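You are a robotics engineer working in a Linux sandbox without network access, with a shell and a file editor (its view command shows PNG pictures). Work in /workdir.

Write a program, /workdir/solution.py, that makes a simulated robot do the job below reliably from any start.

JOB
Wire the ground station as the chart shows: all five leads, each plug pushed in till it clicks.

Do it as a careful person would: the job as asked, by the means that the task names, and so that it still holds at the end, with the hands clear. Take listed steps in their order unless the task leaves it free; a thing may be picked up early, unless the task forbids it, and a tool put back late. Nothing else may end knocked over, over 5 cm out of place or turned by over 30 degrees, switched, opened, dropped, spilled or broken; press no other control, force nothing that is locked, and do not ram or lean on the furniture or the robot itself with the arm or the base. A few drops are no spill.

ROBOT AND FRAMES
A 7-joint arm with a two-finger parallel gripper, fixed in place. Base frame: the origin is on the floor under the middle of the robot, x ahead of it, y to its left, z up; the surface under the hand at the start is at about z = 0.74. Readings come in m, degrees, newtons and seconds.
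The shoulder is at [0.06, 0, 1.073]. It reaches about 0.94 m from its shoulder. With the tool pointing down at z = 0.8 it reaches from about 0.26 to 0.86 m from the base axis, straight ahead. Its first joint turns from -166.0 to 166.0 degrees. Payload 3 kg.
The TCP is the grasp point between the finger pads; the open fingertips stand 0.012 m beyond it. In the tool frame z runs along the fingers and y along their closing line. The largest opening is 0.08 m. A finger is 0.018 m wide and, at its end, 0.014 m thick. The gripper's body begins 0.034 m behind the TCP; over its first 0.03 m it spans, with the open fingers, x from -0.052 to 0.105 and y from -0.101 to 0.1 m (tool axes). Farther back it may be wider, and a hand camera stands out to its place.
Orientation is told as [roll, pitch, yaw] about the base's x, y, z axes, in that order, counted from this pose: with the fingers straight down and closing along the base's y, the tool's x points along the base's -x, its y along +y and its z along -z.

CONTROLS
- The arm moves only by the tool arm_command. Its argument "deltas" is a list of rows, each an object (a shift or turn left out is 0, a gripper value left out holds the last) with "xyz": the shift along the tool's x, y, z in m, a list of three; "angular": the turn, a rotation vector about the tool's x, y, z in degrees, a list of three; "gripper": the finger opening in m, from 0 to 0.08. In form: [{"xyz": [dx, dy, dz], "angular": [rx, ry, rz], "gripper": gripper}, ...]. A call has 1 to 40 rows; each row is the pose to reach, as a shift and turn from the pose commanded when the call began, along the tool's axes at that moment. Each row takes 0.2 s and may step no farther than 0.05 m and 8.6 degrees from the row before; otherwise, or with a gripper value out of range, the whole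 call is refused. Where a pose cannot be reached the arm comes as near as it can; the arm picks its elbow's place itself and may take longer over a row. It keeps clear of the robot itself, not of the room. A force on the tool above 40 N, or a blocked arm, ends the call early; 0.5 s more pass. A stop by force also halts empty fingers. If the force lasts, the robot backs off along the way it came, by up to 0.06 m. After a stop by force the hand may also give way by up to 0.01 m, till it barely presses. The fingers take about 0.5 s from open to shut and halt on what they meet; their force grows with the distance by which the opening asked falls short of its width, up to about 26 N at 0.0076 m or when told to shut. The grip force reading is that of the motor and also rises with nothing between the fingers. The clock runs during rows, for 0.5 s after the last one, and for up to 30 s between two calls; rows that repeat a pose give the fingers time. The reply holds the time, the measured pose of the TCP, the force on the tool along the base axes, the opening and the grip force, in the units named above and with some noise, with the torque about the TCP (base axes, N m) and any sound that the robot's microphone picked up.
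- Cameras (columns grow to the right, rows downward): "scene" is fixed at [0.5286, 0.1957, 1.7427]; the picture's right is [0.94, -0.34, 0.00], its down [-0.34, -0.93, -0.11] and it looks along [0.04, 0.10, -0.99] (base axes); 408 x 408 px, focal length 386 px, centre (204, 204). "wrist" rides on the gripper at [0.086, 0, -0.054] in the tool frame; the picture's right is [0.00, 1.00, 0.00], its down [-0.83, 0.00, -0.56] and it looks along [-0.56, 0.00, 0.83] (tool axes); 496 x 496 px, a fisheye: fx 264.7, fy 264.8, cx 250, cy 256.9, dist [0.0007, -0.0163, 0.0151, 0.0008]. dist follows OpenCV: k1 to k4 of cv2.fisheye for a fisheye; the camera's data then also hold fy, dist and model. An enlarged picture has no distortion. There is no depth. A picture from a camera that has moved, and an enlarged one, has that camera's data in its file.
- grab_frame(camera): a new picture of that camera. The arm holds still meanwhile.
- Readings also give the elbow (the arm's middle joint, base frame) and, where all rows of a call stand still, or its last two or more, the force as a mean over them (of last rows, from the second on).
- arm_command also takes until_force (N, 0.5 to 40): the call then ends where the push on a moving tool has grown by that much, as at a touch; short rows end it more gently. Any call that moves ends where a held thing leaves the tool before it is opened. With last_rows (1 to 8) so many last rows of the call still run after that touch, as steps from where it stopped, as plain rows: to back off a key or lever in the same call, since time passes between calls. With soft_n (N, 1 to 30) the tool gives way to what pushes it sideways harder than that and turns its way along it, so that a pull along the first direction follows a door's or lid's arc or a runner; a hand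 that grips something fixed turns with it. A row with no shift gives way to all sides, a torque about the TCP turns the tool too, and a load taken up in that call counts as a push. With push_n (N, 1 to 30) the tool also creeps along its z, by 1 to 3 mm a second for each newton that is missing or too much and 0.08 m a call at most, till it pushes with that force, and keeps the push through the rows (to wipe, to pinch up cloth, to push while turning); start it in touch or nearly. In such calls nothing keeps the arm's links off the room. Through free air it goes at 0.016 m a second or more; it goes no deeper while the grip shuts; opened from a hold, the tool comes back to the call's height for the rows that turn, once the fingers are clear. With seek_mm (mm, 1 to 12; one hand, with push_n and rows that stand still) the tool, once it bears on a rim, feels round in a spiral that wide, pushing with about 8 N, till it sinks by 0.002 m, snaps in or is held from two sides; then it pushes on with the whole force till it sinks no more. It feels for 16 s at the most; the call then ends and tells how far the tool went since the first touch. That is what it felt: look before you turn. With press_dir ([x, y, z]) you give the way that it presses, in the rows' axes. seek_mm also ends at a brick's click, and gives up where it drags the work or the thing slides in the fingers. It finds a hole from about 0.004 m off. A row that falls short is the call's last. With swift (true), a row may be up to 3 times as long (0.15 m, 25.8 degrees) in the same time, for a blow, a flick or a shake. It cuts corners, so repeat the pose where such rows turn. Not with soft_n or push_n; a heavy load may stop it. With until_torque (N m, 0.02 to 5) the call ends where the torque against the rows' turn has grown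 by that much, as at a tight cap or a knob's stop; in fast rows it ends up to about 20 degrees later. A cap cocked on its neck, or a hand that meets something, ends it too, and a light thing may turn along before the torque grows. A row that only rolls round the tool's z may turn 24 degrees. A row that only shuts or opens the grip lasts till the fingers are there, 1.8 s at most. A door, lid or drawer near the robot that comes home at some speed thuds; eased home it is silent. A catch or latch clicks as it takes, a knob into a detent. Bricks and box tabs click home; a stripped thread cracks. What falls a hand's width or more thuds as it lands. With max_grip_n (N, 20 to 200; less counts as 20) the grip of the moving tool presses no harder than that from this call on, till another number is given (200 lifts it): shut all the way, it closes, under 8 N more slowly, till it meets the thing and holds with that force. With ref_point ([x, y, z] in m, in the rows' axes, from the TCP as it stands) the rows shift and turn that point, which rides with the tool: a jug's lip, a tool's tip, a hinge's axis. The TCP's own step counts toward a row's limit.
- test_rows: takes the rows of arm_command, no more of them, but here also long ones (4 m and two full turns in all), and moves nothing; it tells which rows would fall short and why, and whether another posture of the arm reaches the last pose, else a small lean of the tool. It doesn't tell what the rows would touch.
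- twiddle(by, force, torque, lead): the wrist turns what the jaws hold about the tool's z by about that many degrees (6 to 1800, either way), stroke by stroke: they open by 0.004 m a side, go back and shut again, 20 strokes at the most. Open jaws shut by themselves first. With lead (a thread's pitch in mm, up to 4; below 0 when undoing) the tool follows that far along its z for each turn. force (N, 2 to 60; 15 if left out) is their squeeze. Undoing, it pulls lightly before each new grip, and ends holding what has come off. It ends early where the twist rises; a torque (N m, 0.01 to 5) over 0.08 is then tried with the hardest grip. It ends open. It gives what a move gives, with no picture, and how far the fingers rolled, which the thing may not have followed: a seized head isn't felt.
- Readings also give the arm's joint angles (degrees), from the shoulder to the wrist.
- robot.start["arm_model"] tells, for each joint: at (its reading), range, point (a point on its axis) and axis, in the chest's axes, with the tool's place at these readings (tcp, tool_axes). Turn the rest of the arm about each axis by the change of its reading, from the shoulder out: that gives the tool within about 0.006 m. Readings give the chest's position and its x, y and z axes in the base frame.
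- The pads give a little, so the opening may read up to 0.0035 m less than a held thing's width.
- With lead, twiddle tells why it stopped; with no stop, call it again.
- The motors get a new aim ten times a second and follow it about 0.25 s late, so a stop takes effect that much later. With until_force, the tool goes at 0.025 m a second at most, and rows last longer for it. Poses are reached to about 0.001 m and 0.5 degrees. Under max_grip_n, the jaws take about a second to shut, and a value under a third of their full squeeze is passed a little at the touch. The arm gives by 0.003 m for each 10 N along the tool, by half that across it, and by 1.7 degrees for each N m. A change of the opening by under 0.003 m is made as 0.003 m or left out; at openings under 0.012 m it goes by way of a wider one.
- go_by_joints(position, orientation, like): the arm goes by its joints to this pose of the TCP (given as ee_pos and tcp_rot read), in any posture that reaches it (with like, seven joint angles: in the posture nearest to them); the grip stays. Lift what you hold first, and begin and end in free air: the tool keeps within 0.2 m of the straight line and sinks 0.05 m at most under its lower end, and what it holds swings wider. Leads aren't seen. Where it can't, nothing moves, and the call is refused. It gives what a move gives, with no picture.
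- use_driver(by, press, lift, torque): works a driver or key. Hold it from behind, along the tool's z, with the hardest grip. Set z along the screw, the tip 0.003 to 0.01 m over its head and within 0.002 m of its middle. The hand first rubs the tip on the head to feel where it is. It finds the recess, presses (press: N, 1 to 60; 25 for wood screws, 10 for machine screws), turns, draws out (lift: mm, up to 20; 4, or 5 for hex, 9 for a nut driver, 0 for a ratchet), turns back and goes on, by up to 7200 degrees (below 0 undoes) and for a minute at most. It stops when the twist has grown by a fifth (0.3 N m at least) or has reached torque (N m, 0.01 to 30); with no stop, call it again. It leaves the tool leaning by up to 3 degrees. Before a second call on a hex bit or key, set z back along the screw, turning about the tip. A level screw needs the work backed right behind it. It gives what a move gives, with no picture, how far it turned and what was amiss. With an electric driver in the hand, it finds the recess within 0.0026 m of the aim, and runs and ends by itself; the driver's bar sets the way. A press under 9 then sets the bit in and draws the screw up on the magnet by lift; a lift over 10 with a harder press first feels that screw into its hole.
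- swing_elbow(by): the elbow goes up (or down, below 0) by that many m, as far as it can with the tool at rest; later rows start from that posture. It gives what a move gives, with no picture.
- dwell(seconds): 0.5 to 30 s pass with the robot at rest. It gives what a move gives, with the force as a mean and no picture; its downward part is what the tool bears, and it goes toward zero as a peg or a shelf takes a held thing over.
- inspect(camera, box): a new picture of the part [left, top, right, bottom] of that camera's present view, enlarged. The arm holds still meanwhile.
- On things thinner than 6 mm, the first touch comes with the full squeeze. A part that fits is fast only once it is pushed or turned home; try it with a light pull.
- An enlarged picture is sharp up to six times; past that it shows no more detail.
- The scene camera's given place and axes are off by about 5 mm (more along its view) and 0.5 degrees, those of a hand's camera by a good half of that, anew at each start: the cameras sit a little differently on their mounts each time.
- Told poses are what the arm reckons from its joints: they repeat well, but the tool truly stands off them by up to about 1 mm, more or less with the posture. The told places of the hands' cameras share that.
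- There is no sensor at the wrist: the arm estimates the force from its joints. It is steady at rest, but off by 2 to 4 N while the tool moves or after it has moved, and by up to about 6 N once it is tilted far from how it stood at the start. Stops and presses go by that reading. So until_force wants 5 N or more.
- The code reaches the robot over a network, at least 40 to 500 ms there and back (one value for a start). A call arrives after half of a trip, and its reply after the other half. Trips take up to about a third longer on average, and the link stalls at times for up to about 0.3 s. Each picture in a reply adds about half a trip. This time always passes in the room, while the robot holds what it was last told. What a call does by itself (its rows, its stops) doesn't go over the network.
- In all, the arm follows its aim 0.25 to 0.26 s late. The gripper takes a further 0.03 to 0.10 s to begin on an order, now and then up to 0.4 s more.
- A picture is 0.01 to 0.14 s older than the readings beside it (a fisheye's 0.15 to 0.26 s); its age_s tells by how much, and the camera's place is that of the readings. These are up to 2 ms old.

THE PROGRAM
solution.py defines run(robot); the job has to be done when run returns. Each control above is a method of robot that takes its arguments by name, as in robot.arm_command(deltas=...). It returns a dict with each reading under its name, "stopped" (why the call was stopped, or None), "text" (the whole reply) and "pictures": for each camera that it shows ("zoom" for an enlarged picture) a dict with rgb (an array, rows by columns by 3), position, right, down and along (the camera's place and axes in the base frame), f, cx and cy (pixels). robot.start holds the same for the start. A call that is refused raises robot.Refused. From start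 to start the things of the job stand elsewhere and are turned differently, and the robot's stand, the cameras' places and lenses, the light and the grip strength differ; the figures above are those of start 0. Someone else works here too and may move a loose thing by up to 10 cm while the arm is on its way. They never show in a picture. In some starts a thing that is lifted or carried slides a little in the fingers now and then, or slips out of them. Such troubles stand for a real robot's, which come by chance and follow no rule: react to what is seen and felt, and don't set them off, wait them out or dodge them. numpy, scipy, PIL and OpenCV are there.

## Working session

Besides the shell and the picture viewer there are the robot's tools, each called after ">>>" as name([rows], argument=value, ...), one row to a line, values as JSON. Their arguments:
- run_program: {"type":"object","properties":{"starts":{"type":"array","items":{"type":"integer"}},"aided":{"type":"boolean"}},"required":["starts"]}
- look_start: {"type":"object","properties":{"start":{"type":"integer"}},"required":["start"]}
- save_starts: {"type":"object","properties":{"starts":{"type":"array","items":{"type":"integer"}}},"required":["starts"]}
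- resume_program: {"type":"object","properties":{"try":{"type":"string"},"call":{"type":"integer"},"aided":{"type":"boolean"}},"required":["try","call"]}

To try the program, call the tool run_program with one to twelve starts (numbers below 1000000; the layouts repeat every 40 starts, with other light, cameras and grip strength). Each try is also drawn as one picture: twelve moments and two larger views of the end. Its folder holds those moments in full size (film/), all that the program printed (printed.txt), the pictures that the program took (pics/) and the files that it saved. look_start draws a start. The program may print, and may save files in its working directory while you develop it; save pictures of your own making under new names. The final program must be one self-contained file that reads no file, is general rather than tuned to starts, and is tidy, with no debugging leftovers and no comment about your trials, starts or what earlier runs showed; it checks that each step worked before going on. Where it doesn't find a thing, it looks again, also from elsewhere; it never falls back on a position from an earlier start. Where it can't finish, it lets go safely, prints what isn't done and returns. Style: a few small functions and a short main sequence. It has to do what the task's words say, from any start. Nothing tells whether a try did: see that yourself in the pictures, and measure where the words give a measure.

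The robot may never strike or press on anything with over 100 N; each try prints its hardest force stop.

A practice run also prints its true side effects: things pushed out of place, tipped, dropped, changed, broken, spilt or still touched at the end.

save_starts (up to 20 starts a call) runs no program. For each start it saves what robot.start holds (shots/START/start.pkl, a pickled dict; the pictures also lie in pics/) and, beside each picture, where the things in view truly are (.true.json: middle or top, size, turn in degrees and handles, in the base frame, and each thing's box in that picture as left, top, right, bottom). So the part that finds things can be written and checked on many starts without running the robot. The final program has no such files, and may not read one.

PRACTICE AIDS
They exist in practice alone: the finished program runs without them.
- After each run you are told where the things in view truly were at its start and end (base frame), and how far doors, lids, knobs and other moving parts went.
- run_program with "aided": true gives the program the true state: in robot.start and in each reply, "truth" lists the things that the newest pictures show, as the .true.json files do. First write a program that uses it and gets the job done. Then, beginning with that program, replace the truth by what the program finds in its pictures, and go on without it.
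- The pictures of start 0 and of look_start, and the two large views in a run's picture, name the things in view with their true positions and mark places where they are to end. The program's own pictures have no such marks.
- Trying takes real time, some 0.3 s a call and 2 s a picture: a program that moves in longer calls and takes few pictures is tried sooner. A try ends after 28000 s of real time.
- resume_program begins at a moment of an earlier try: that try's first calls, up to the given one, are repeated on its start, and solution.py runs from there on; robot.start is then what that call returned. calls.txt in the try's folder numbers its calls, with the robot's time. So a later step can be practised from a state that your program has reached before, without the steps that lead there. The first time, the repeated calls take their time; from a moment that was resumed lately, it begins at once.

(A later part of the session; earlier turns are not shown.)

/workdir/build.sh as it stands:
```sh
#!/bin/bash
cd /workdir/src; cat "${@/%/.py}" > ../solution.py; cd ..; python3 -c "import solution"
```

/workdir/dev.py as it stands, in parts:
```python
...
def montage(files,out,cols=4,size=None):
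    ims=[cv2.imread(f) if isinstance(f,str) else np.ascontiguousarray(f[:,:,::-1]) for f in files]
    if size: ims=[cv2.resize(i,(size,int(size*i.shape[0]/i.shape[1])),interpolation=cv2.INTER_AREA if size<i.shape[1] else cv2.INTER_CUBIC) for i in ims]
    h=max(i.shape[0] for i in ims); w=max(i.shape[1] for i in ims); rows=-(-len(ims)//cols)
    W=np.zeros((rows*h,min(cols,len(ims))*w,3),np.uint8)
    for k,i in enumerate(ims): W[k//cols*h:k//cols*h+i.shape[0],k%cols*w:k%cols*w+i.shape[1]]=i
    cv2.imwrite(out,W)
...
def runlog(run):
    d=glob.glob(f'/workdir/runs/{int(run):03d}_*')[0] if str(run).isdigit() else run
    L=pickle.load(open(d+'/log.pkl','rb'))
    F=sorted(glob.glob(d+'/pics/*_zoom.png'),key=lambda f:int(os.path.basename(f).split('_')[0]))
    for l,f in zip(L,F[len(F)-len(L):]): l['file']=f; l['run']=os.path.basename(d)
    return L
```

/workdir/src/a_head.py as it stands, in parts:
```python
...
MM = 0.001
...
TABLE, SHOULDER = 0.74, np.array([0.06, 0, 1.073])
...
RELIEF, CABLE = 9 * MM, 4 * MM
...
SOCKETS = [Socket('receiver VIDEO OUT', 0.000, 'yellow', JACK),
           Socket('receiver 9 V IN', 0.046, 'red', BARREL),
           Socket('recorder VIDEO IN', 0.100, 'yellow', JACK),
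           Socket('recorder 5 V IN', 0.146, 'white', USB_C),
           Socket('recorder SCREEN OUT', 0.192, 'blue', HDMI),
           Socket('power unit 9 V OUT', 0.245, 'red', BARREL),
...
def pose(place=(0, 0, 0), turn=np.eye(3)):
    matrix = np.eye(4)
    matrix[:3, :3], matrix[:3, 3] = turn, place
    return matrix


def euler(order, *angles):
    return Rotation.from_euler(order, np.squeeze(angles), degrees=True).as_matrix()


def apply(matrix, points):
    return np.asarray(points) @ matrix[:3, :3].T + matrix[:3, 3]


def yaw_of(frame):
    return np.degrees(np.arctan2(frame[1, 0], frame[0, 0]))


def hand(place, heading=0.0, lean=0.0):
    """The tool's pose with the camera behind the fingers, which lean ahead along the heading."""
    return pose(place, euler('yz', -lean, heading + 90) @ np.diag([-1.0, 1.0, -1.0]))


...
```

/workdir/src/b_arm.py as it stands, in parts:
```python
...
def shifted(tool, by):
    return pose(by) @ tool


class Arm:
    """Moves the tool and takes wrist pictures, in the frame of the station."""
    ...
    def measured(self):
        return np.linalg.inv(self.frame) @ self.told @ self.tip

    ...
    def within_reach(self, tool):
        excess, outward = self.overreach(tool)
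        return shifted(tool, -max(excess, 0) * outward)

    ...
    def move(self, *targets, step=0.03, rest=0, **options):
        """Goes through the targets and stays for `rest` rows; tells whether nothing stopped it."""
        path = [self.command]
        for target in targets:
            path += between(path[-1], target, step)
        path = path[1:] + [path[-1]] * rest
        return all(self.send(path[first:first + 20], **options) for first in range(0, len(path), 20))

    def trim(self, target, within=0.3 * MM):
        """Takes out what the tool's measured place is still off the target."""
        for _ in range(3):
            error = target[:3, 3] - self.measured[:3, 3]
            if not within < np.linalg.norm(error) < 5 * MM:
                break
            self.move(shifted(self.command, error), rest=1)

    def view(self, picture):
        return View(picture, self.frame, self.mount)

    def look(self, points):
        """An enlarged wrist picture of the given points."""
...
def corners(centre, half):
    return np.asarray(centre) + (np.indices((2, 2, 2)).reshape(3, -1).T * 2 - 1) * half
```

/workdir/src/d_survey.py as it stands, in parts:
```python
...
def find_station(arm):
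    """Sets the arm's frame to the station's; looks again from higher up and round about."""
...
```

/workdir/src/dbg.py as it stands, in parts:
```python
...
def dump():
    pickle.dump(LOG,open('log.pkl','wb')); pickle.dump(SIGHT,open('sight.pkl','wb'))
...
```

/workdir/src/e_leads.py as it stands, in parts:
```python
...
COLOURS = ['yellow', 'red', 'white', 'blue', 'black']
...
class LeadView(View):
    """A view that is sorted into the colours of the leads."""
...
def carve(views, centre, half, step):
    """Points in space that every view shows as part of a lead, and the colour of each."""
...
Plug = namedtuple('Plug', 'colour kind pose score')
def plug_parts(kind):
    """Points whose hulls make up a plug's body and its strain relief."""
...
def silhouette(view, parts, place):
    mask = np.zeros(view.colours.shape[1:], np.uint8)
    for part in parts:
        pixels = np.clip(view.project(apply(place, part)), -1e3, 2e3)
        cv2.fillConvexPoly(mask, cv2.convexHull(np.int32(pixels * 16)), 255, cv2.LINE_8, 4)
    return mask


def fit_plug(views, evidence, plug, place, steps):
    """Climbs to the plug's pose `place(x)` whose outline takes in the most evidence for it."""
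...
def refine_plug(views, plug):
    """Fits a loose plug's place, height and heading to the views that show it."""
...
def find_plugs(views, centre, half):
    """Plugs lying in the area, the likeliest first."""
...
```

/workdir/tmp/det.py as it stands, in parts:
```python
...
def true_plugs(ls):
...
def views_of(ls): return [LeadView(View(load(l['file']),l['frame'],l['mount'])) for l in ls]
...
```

View /workdir/tmp/m.png

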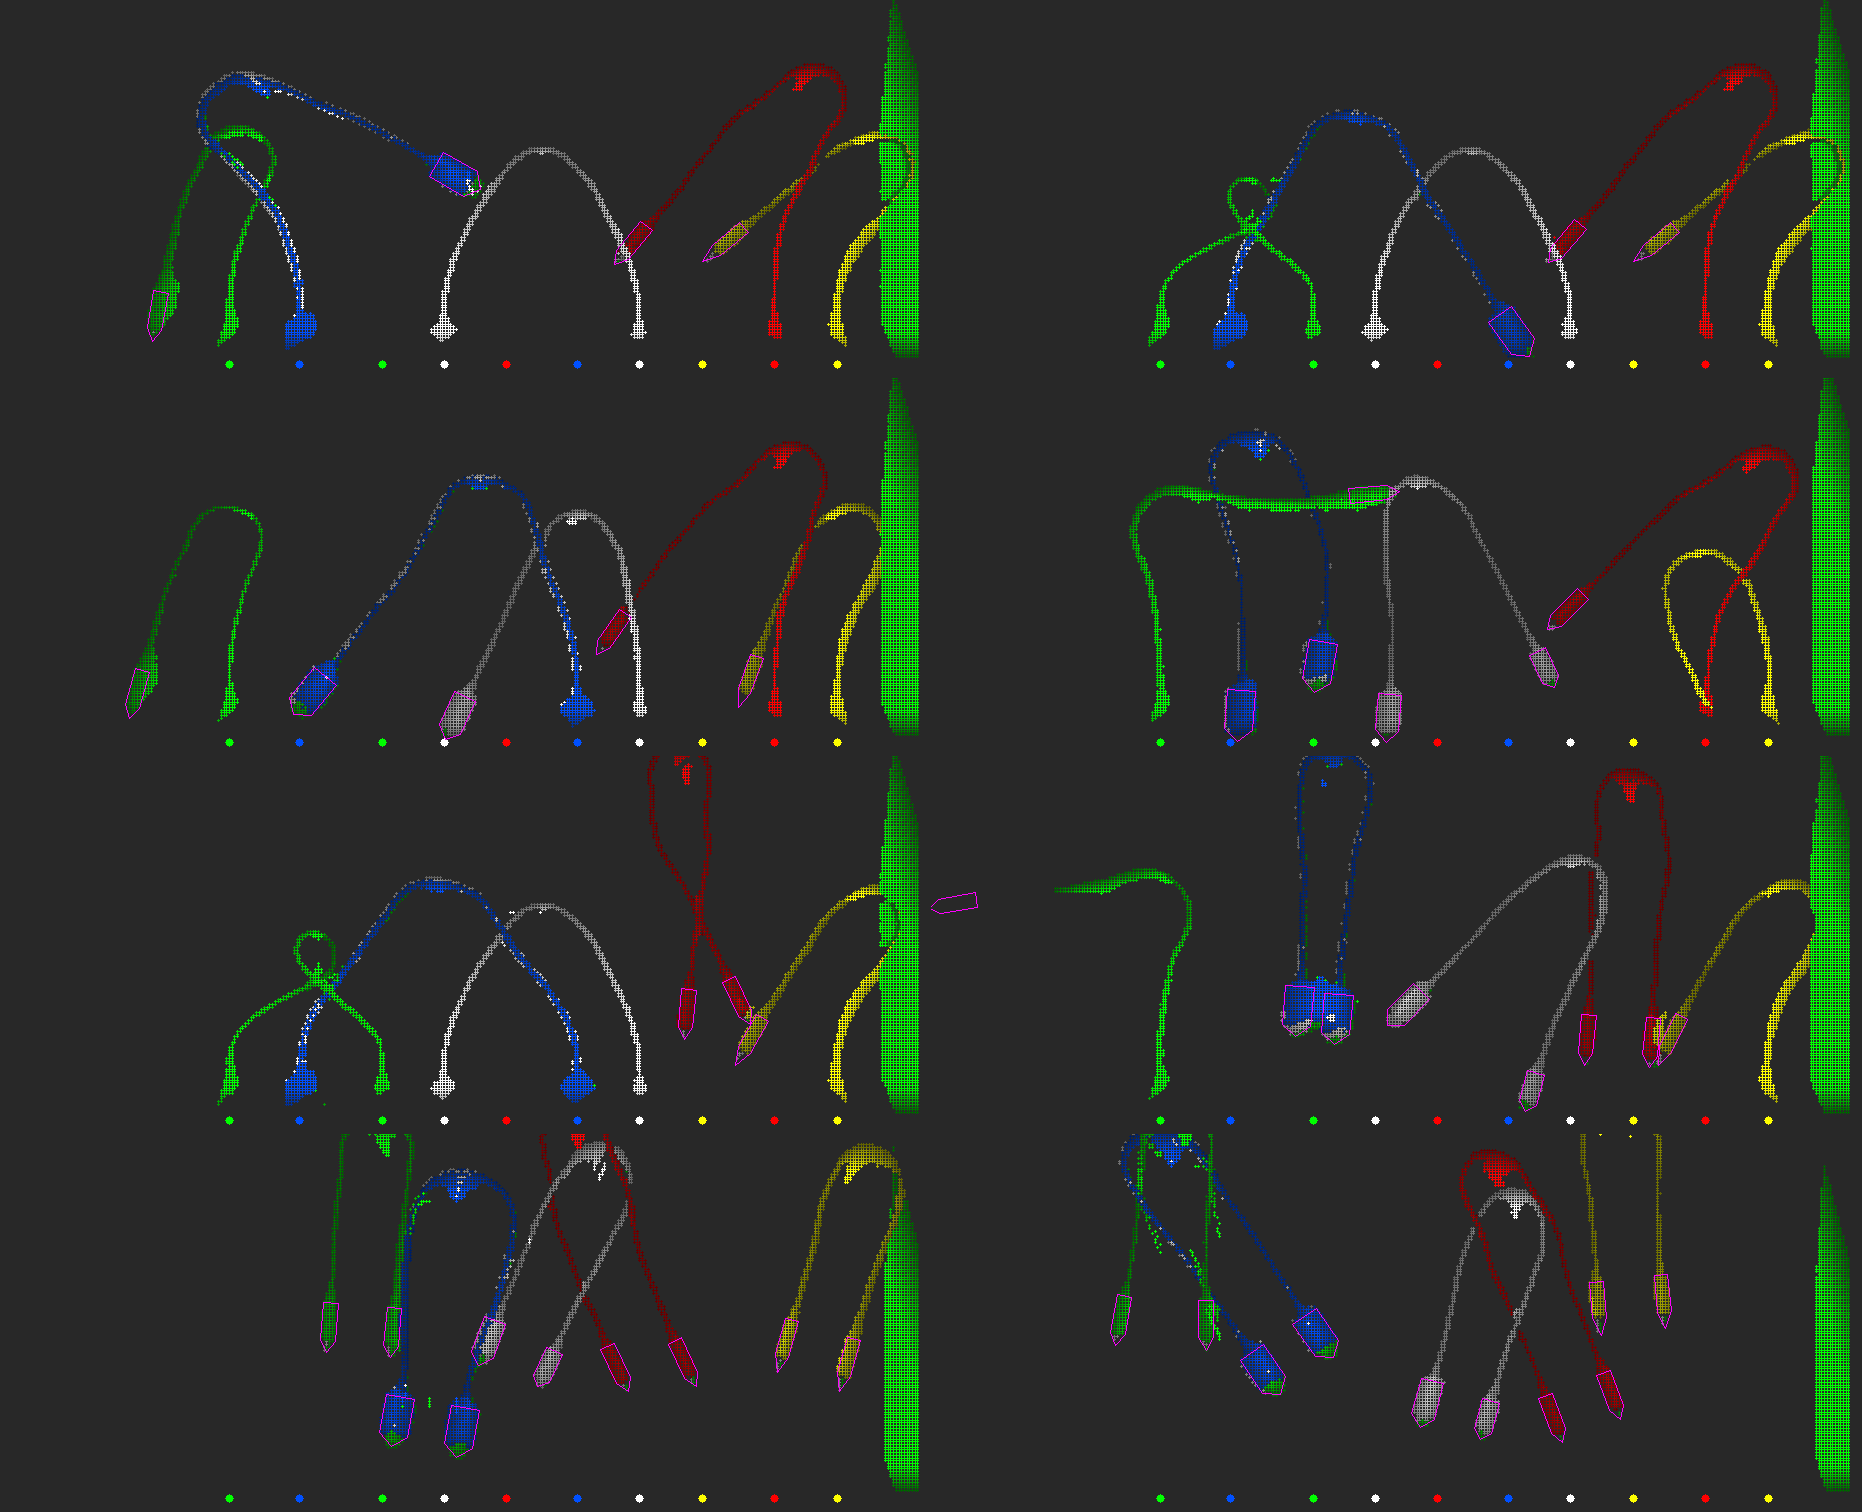

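```bash
cd /workdir; cat >> src/e_leads.py <<'E'


def fit_held(view, plug, free):
    """Fits the height and pitch of a plug between the fingers, and its slide if that is `free`."""
    own = view.colours[COLOURS.index(plug.colour)]
    steps = [(1, 0, 0, 0), (0, 0, 1, 0), (0, 0, 0, 3), (0, 0, 0.6, 2.5), (0, 0, 0.6, -2.5)] + [(0, 1.3, -0.9, 0)] * free
    return fit_plug([view], [2 * own - 1], plug, lambda x: plug.pose @ pose(x[:3] * MM, euler('x', x[3])), steps)
E
cat > tmp/ref.py <<'E'
from det import *
def draw(v,p):
    im=v.picture['rgb'].copy(); m=silhouette(v,plug_parts(p.kind),p.pose)
    cv2.drawContours(im,cv2.findContours(m,cv2.RETR_LIST,cv2.CHAIN_APPROX_NONE)[0],-1,(255,0,255),1); return im
if __name__=='__main__':
  for s in (12,17,30,37,3):
    L=runlog(f'runs/016_start{s}'); V=views_of([l for l in L if l['tag']=='scan']); M=[l for l in L if l['tag']=='main']
    P=find_plugs(V,(0.29,-0.14),(0.35,0.14)); out=[]
    for i in range(0,6,2):
        t=true_plugs([dict(truth=[M[i]['note']['target']])])[0]
        p=min([p for p in P if p.colour==t.colour],key=lambda p:np.linalg.norm((p.pose-t.pose)[:3,3]))
        t0=time.time(); q=refine_plug(views_of(M[i:i+2]),p); e=np.linalg.inv(t.pose)@q.pose
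        out.append('%s %.2f %s %.1f'%(t.colour[:3],q.score,(e[:3,3]*1e3).round(1),yaw_of(e)))
    print(s,out,'%.1fs'%(time.time()-t0))
  ims=[]
  for s in (1,5,8,15,33,39):
    out=[]
    for l in runlog(f'runs/015_start{s}'):
        if l['tag']=='main' and l['note']['stage']=='hand':
            so=SOCKETS[l['note']['socket']]; k=so.kind
            if abs(l['gap']-k.width)>0.003: continue
            v=views_of([l])[0]
            ph=l['tool']@pose(l['note']['inhand']*(1,0,1),hand((0,0,0),0,l['note']['lean'])[:3,:3].T)
            q=fit_held(v,Plug(so.colour,k,ph,0),False); e=np.linalg.inv(ph)@q.pose
            tt=[t for t in l['truth'] if t['colour']==so.colour and np.linalg.norm(t['c']-l['tool'][:3,3])<0.03]
            tr=apply(np.linalg.inv(ph),tt[0]['c'])*1e3 if tt else np.zeros(3)
            out.append('%s %.2f z%+.1f/%+.1f p%+d/%+d'%(so.colour[:3],q.score,e[2,3]*1e3,tr[2],np.degrees(np.arcsin(e[2,1])),tt[0]['tilt']-80 if tt else 99))
            if s in(1,8): ims.append(draw(v,q))
    print(s,' | '.join(out))
  montage(ims[:18],'tmp/m.png',6,310)
E
./py tmp/ref.py
```

```text
12 ['yel 0.99 [-0.3 -1.7 -0.3] -0.3', 'whi 0.90 [-1.2 -1.1 -1.3] 0.5', 'bla 0.89 [-0.8 -0.6 -0.6] -0.0'] 0.1s
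17 ['yel 0.96 [ 2.4 -1.6 -1.3] 0.3', 'whi 0.82 [ 2.4 -1.9 -0. ] -0.2', 'bla 0.91 [ 1.3 -2.3 -0.3] -0.2'] 0.1s
30 ['yel 0.88 [-1.  -0.9 -1.1] 0.6', 'whi 0.89 [-1.2 -0.7 -1.3] 0.3', 'bla 0.91 [-1.  -1.  -1.6] 0.1'] 0.1s
37 ['yel 0.94 [-1.3 -2.9 -0.8] 0.5', 'whi 0.86 [-0.7 -2.   1.4] 0.8', 'bla 0.96 [-1.8 -1.4  0.4] 1.5'] 0.1s
3 ['yel 0.96 [ 1.3 -1.9 -0.7] 0.3', 'whi 0.82 [ 0.4 -2.1  1. ] -1.0', 'bla 0.70 [ 0.7 -1.8  1. ] -0.7'] 0.1s
1 yel 0.73 z-3.6/+1.7 p+28/+1 | bla 0.99 z-3.5/+0.5 p+34/+1 | blu 1.00 z-0.9/+0.6 p+2/+1 | whi 0.80 z-0.4/+0.3 p+3/+0 | whi 0.89 z+0.1/+1.0 p+2/+0 | blu 0.99 z-1.2/+0.6 p+2/+0 | bla 1.02 z-0.9/+0.8 p+9/+0 | red 0.94 z-2.3/+1.4 p+21/+0 | yel 0.72 z-2.9/-0.2 p+10/-1
5 yel 0.74 z-3.6/+1.0 p+35/+0 | bla 0.96 z+0.3/+0.4 p+2/+1 | blu 0.98 z-0.0/+0.2 p+0/+0 | red 0.92 z-0.9/+1.5 p+9/-1 | whi 0.85 z+0.2/+0.1 p+8/+2 | whi 0.90 z+1.2/+1.0 p+5/+0 | blu 0.97 z+0.5/+0.7 p+0/+0 | bla 0.97 z-0.8/-0.1 p+3/+0 | red 0.89 z-1.1/-0.1 p+5/-1 | yel 0.51 z+12.2/+8.9 p+13/+21
8 yel 0.74 z-0.6/+0.3 p+2/+0 | bla 0.98 z+0.3/+0.2 p+5/+0 | blu 0.96 z+0.2/+0.7 p+0/+0 | red 0.94 z+0.0/+0.2 p+3/+0 | whi 0.78 z-2.4/+0.2 p+24/+1 | whi 0.84 z+0.9/+0.0 p+2/+1 | blu 0.96 z-0.3/+0.3 p+0/+0 | bla 0.98 z+0.0/+0.1 p+4/+0 | red 0.79 z+1.3/+0.5 p+0/-2 | yel 0.46 z-0.1/-0.4 p+3/+0
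15 yel 0.68 z-3.3/+1.0 p+25/+0 | bla 0.96 z-0.2/+0.7 p+4/+0 | whi 0.72 z-0.4/+1.1 p+3/+1 | whi 0.88 z-1.1/+0.1 p+2/+0 | bla 0.84 z+1.6/+0.2 p-1/+0 | red 0.95 z-1.0/+0.6 p+5/+0
33 bla 0.95 z+1.2/+1.4 p+0/+0 | blu 0.95 z+0.9/+1.6 p-1/+0 | red 0.91 z+0.0/+1.5 p+6/+0 | whi 0.61 z-5.1/+5.0 p+34/-4 | whi 0.86 z+2.1/+1.8 p+6/+0 | blu 0.82 z+0.3/+1.7 p-4/+0 | red 0.93 z-0.2/+1.3 p+4/+0
39 yel 0.60 z-1.5/+0.7 p+9/+0 | bla 0.96 z+1.4/-0.1 p+2/+1 | blu 0.96 z+0.3/-0.0 p+0/+0 | red 0.02 z-4.5/-0.1 p-17/+0 | whi 0.76 z-0.8/-0.1 p+3/+0 | whi 0.81 z-0.7/+0.0 p+1/+0 | blu 0.96 z+0.1/+0.2 p+0/+0 | bla 1.01 z+9.3/+2.8 p+3/+10 | red 0.94 z-1.8/-0.3 p+7/+1
```

View /workdir/tmp/m.png

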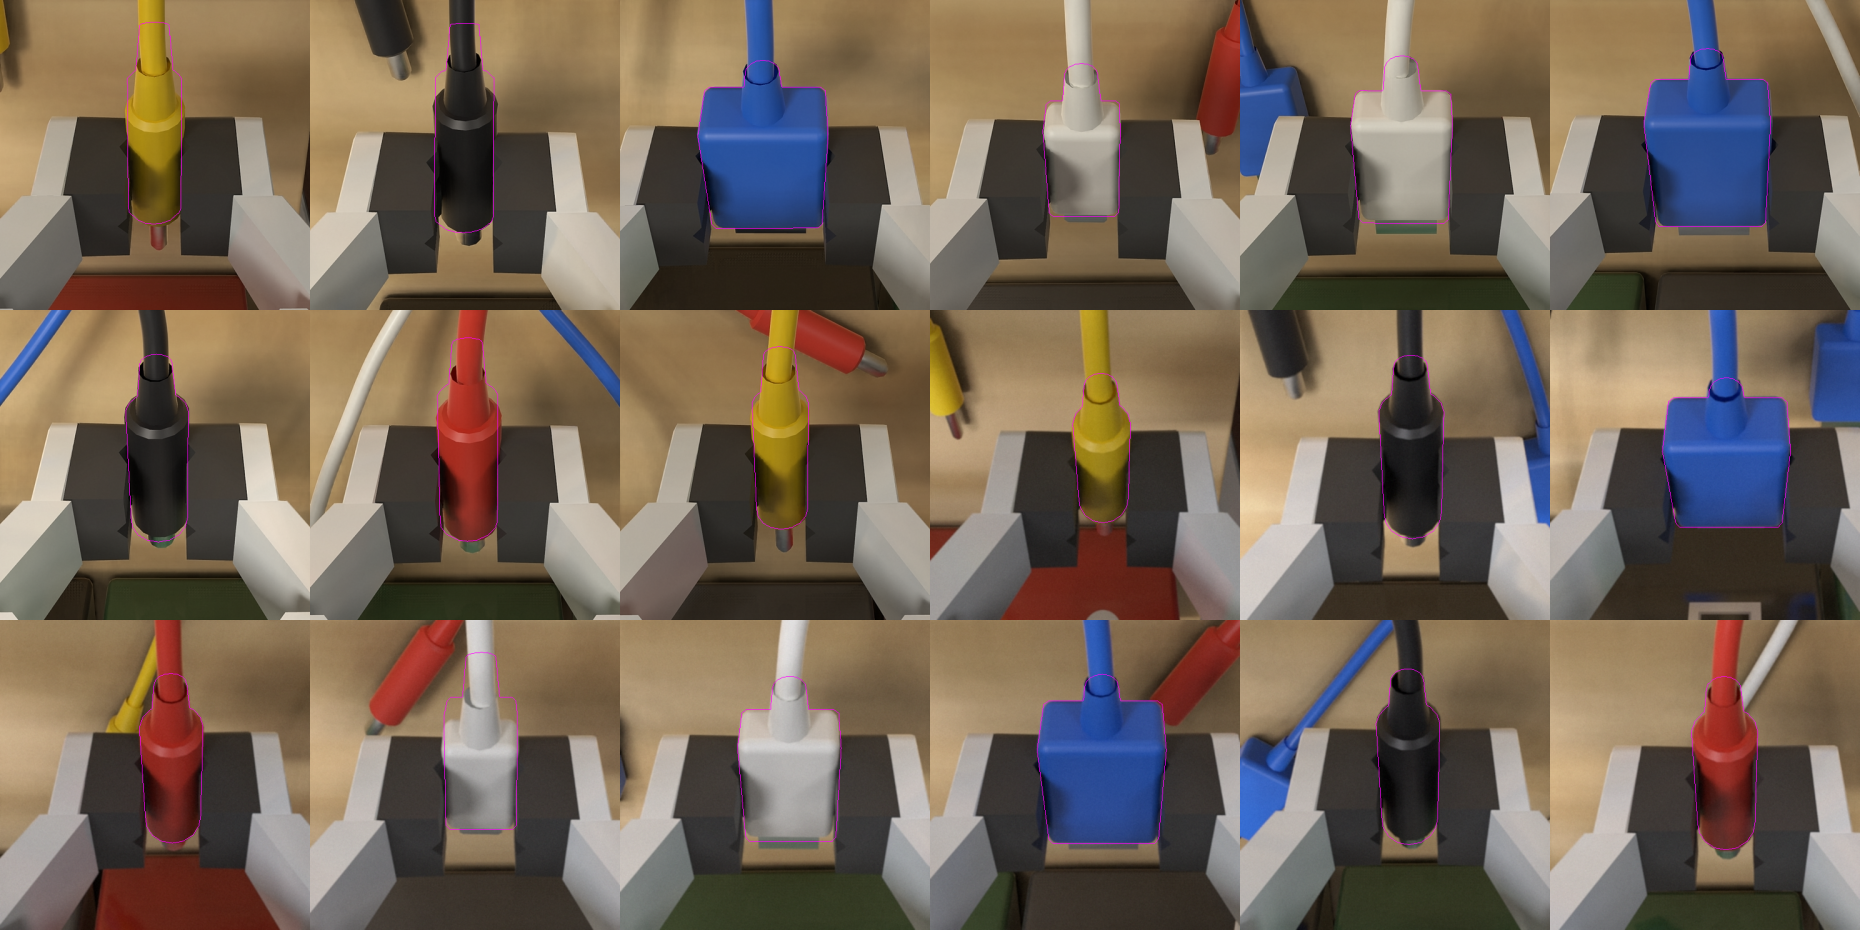

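```bash
cd /workdir; cat > tmp/held.py <<'E'
from det import *
from ref import draw
import itertools
data=[]
for s in (1,5,8,15,33,39):
    for l in runlog(f'runs/015_start{s}'):
        if l['tag']=='main' and l['note']['stage']=='hand':
            so=SOCKETS[l['note']['socket']]; k=so.kind
            if abs(l['gap']-k.width)>0.003: continue
            lat={1:-1.4,5:1.6,8:1.9,15:-1.1,33:.6,39:1.85}[s]*MM
            ph=l['tool']@pose(l['note']['inhand']*(1,0,1)+lat*Y,hand((0,0,0),0,l['note']['lean'])[:3,:3].T)
            tt=[t for t in l['truth'] if t['colour']==so.colour and np.linalg.norm(t['c']-l['tool'][:3,3])<0.03]
            if tt: data.append((s,views_of([l])[0],Plug(so.colour,k,ph,0),apply(np.linalg.inv(ph),tt[0]['c'])*1e3,tt[0]['tilt']-80))
def fit(v,p,sig,mix,rel):
    own=v.colours[COLOURS.index(p.colour)]
    ev=own-cv2.GaussianBlur(own,(0,0),sig*MM*v.picture['f']/0.1)+mix*(2*own-1)
    parts=plug_parts(p.kind)[:1+rel]
    pl=lambda z,a:p.pose@pose((0,0,z*MM),euler('x',a))
    def sc(z,a):
        m=silhouette(v,parts,pl(z,a)); return cv2.mean(ev,m)[0]*cv2.countNonZero(m)
    z,a=max(itertools.product(np.arange(-4,10,1.),range(-24,25,4)),key=lambda x:sc(*x))
    z,a=max(itertools.product(z+np.arange(-1,1.1,.25),a+np.arange(-4,4.1,1)),key=lambda x:sc(*x))
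    return z,a,p._replace(pose=pl(z,a))
for sig,mix,rel in ((0.5,0,0),(0.5,0,1),(1,0,0),(0.5,0.05,0)):
    R={}
    for s,v,p,tr,tp in data:
        z,a,q=fit(v,p,sig,mix,rel); R.setdefault(p.colour+str(round(p.kind.width*1e3)),[]).append((z-tr[2],a-tp))
    print(sig,mix,rel,' | '.join('%s z %+.1f~%.1f p %+d~%.1f bad %d/%d'%(c,*[f(np.array(r)[:,i]) for i in(0,1) for f in(np.median,lambda x:1.5*np.median(abs(x-np.median(x))))],(abs(np.array(r)-np.median(r,0))>(1.5,7)).any(1).sum(),len(r)) for c,r in R.items()))
ims=[draw(v,fit(v,p,0.5,0,0)[2]) for s,v,p,tr,tp in data if p.kind.round]
montage(ims[:32],'tmp/m.png',8,240)
E
./py tmp/held.py
```

```text
0.5 0 0 yellow10 z -1.1~0.6 p +2~2.2 bad 2/8 | black11 z -0.4~0.7 p +2~1.5 bad 2/11 | blue21 z +0.9~2.0 p +10~17.2 bad 10/10 | white13 z -0.6~0.7 p -1~0.8 bad 1/6 | white17 z -0.2~1.7 p +1~4.5 bad 2/6 | red11 z -0.9~0.7 p +5~2.2 bad 0/10
0.5 0 1 yellow10 z -0.8~0.8 p +2~2.2 bad 2/8 | black11 z -0.4~0.7 p +2~1.5 bad 3/11 | blue21 z -0.2~2.1 p +1~3.8 bad 5/10 | white13 z -0.6~0.9 p +0~2.2 bad 1/6 | white17 z -0.0~1.5 p +3~4.5 bad 2/6 | red11 z -0.9~0.8 p +4~2.2 bad 1/10
1 0 0 yellow10 z -1.1~0.7 p +2~2.2 bad 1/8 | black11 z -0.4~0.7 p +2~1.5 bad 3/11 | blue21 z -0.5~0.5 p -1~0.8 bad 0/10 | white13 z -0.7~0.6 p +0~1.5 bad 1/6 | white17 z -0.1~0.9 p +2~3.8 bad 0/6 | red11 z -1.0~0.7 p +4~1.5 bad 1/10
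0.5 0.05 0 yellow10 z -1.1~0.4 p +3~2.2 bad 1/8 | black11 z -0.2~1.6 p +4~4.5 bad 5/11 | blue21 z -0.5~0.5 p -1~0.8 bad 0/10 | white13 z -0.8~0.2 p +0~3.0 bad 2/6 | white17 z -0.1~1.0 p +1~1.5 bad 0/6 | red11 z -1.2~0.8 p +5~2.2 bad 1/10
```

View /workdir/tmp/m.png

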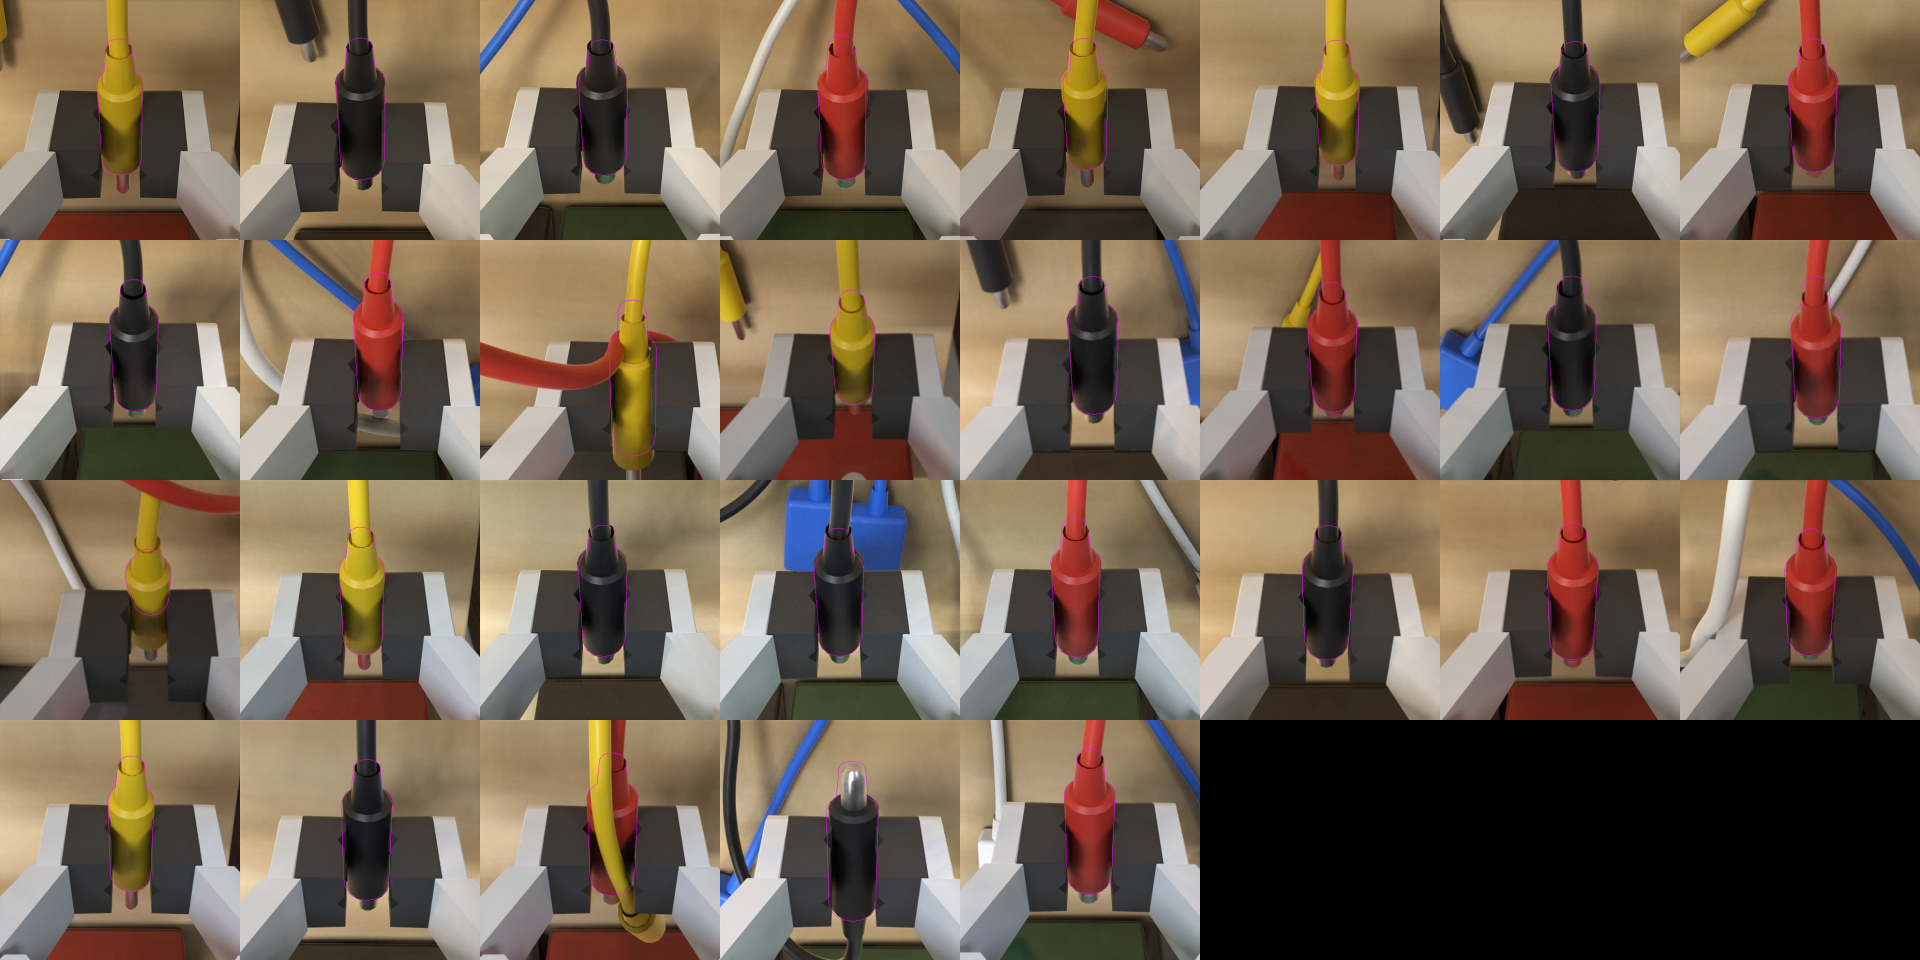

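```bash
cd /workdir; python3 - <<'E'
s=open('src/e_leads.py').read()
s=s[:s.index('def fit_held')]
s+='''def follow_cable(points, plug):
    """Poses along the plug's cable, a centimetre apart, as far as it can be followed."""
    place = apply(plug.pose, -(plug.kind.body / 2 + RELIEF - 3 * MM) * Y)
    heading, poses = yaw_of(plug.pose), []
    for _ in range(14):
        near = points[np.linalg.norm((points - place)[:, :2], axis=1) < 0.02]
        support = {}
        for turn in range(-24, 25, 4):
            across, along, _ = ((near - place) @ euler('z', heading + turn)).T
            ahead = (abs(across) < 2.5 * MM) & (along < -4 * MM) & (along > -0.017)
            weight = len(np.unique((near[ahead, :2] / MM).round(), axis=0)) * (1 - abs(turn) / 100)
            support[weight] = heading + turn, near[ahead, 2]
        if max(support) < 3:
            break
        heading, heights = support[max(support)]
        place = place - 0.01 * euler('z', heading) @ Y
        place[2] = CABLE / 2 if heights.min() < 3 * MM else np.median(heights)
        poses.append(pose(place, euler('z', heading)))
    return poses
'''
open('src/e_leads.py','w').write(s)
E
cat > src/t4.py <<'E'
def run(robot):
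    robot=Spy(robot); arm=Arm(robot); t0=time.time()
    try: main(arm)
    finally: dump(); print('real',round(time.time()-t0))
def scan(arm):
    xs=[0.0,0.12,0.24,0.36,0.48]; V=[]
    for x in (xs if arm.command[0,3]<0.22 else xs[::-1]):
        arm.move(arm.within_reach(hand((x,-0.07,0.18),0,-15)),rest=1,step=0.045,grip=0.06)
        V.append(LeadView(arm.look([(x-0.16,-0.12,0),(x+0.16,-0.12,0),(x,-0.27,0),(x,0.02,0)])))
    return V
def main(arm):
    ok=find_station(arm)
    print('station',ok,NOTE['cal'][0],'%.2f'%(NOTE['cal'][1]*1e3),'z %.1f'%((arm.frame[2,3]-TABLE)*1e3),'tip',(arm.tip[:3,3]*1e3).round(1))
    for colour,mode,n in (('black','cable',1),('blue','cable',4),('white','cable',8),('red','high',0),('yellow','press',0),('blue','press',0),('white','high',0),('red','cable',5),('black','press',0)):
        V=scan(arm); pts,col=carve(V,(0.28,-0.14),(0.34,0.14),0.002)
        P=[refine_plug(V,p) for p in find_plugs(V,(0.29,-0.14),(0.35,0.14)) if p.colour==colour][:2]
        p=min(P,key=lambda p:-p.pose[0,3]); h=yaw_of(p.pose)
        if mode=='cable':
            c=follow_cable(pts[col==COLOURS.index(colour)],p)[n]; g=c[:3,3]*(1,1,0); h=yaw_of(c); op=0.013; z=0.0105
        else: g=p.pose[:3,3]*(1,1,0); op=p.kind.width+0.007 if mode=='high' else 0; z=0.0168 if mode=='high' else 0.012+p.kind.height-0.0025
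        lean=0 if g[1]<-0.075 else 10
        z+=0.0014*(lean>0)
        arm.move(hand(g+0.07*Z,h,lean),grip=op,step=0.04); arm.move(hand(g+0.03*Z,h,lean),rest=1); arm.trim(hand(g+0.03*Z,h,lean))
        ok=arm.move(shifted(arm.command,(z-0.03)*Z),step=0.003,until_force=12,rest=1)
        zt=arm.measured[2,3]; f=arm.reading['wrist_force']
        if mode=='cable': arm.move(shifted(arm.command,(zt+0.0003-arm.command[2,3])*Z),rest=1)
        z2=arm.measured[2,3]
        if mode!='press': arm.move(arm.command,grip=0)
        gap=arm.gap
        if mode=='cable': arm.move(shifted(arm.command,0.008*Z))
        arm.move(shifted(arm.command,(0.025,-0.035,0)),step=0.008,rest=1)
        gap2=arm.gap; arm.look(corners(arm.measured[:3,3],(0.04,0.04,0)))
        if mode!='press': arm.move(arm.command,grip=op)
        arm.move(shifted(arm.command,0.05*Z))
        arm.move(hand((p.pose[0,3],-0.07,0.15),0,-15),rest=1); arm.look(corners(p.pose[:3,3],(0.08,0.08,0)))
        c0=apply(p.pose,((p.kind.nose-RELIEF)/2*Y))
        t=min([t for t in LOG[-1]['truth'] if t['colour']==colour],key=lambda t:np.linalg.norm(t['c']-c0-(0.012,-0.017,0)))
        print(colour,mode,n,'lean',lean,'z %.1f>%.1f f %.0f gap %.1f %.1f'%(zt*1e3,z2*1e3,f[2],gap*1e3,gap2*1e3),ok,'moved',((t['c']-c0)*1e3).round(),'h %d>%d'%(yaw_of(p.pose),t['heading']))
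E
./build.sh a_head b_arm c_station d_survey e_leads dbg t4
```

```text
(no output)
```

>>> run_program(starts=[9], aided=true)

```text
start 9: the program ran to its end; ended at 278 s after 229 calls; force stops 2, the hardest at 40 N; side effects: none; picture: runs/018_start9/film.png
truly, at the start (base frame, m): yellow lead middle [0.226, 0.471, 0.742]; yellow lead plug middle [0.292, 0.546, 0.745], turned -55.0 degrees; yellow lead plug middle [0.32, 0.507, 0.745], turned -55.0 degrees; red lead middle [0.277, 0.384, 0.742]; red lead plug middle [0.349, 0.477, 0.745], turned -49.0 degrees; red lead plug middle [0.38, 0.441, 0.745], turned -50.0 degrees; white lead middle [0.349, 0.347, 0.742]; white lead plug middle [0.421, 0.419, 0.744], turned -59.0 degrees; white lead plug middle [0.446, 0.377, 0.744], turned -59.0 degrees; blue lead middle [0.517, 0.188, 0.744]; blue lead plug middle [0.511, 0.307, 0.745], turned -6.0 degrees; blue lead plug middle [0.556, 0.296, 0.745], turned -12.0 degrees; black lead middle [0.499, 0.189, 0.745]; black lead plug middle [0.575, 0.246, 0.746], turned -66.0 degrees; black lead plug middle [0.601, 0.197, 0.746], turned -77.0 degrees
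truly, at the end (base frame, m): yellow lead middle [0.222, 0.47, 0.742]; yellow lead plug middle [0.292, 0.546, 0.745], turned -55.0 degrees; yellow lead plug middle [0.315, 0.497, 0.745], turned -57.0 degrees; red lead middle [0.267, 0.375, 0.742]; red lead plug middle [0.349, 0.477, 0.746], turned -49.0 degrees; red lead plug middle [0.376, 0.397, 0.746], turned -54.0 degrees; white lead middle [0.329, 0.311, 0.742]; white lead plug middle [0.409, 0.389, 0.744], turned -58.0 degrees; white lead plug middle [0.431, 0.307, 0.744], turned -71.0 degrees; blue lead middle [0.512, 0.185, 0.743]; blue lead plug middle [0.51, 0.305, 0.745], turned -8.0 degrees; blue lead plug middle [0.561, 0.29, 0.745], turned -11.0 degrees; black lead middle [0.489, 0.154, 0.745]; black lead plug middle [0.564, 0.217, 0.746], turned -57.0 degrees; black lead plug middle [0.591, 0.151, 0.746], turned -78.0 degrees; lithium cell middle [0.884, 0.014, 0.779], turned 135.0 degrees
station True 35 0.20 z -0.6 tip [ 0.7  0.2 -0.2]
black cable 1 lean 0 z 12.0>12.0 f 4 gap 2.9 2.9 True moved [ 28. -35.  -1.] h -31>-35
blue cable 4 lean 0 z 16.5>16.4 f 4 gap 2.7 2.6 False moved [ 0.  3. -0.] h 35>37
   !! call 88 stopped in row 8: the force on the tool passed its limit at 40 N (the readings are from after the stop); the commanded pose is now the measured one [-0.4, -0.6, 1.6]
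white cable 8 lean 0 z 14.4>12.7 f 2 gap 2.9 3.0 False moved [ 10. -31.  -1.] h -15>-1
red high 0 lean 0 z 16.8>16.8 f 1 gap 9.6 9.6 True moved [ 28. -32.   1.] h -5>-9
yellow press 0 lean 0 z 21.7>21.7 f 5 gap 0.0 0.0 True moved [ 4. -8.  2.] h -10>-12
blue press 0 lean 10 z 24.4>24.4 f 5 gap 0.0 0.0 True moved [ 7.  1. -1.] h 38>32
white high 0 lean 0 z 16.8>16.8 f 2 gap 16.2 16.0 True moved [ 28. -27.   0.] h 0>-21
red cable 5 lean 0 z 16.6>16.3 f 2 gap 0.0 0.0 False moved [0. 2. 2.] h -8>-9
   !! call 225 stopped in row 4: the force on the tool passed its limit at 40 N (the readings are from after the stop); the commanded pose is now the measured one [-4.2, -0.1, 3.4]
black press 0 lean 0 z 22.4>22.4 f 6 gap 0.0 0.2 True moved [ 1. -2. -1.] h -32>-33
real 160
```

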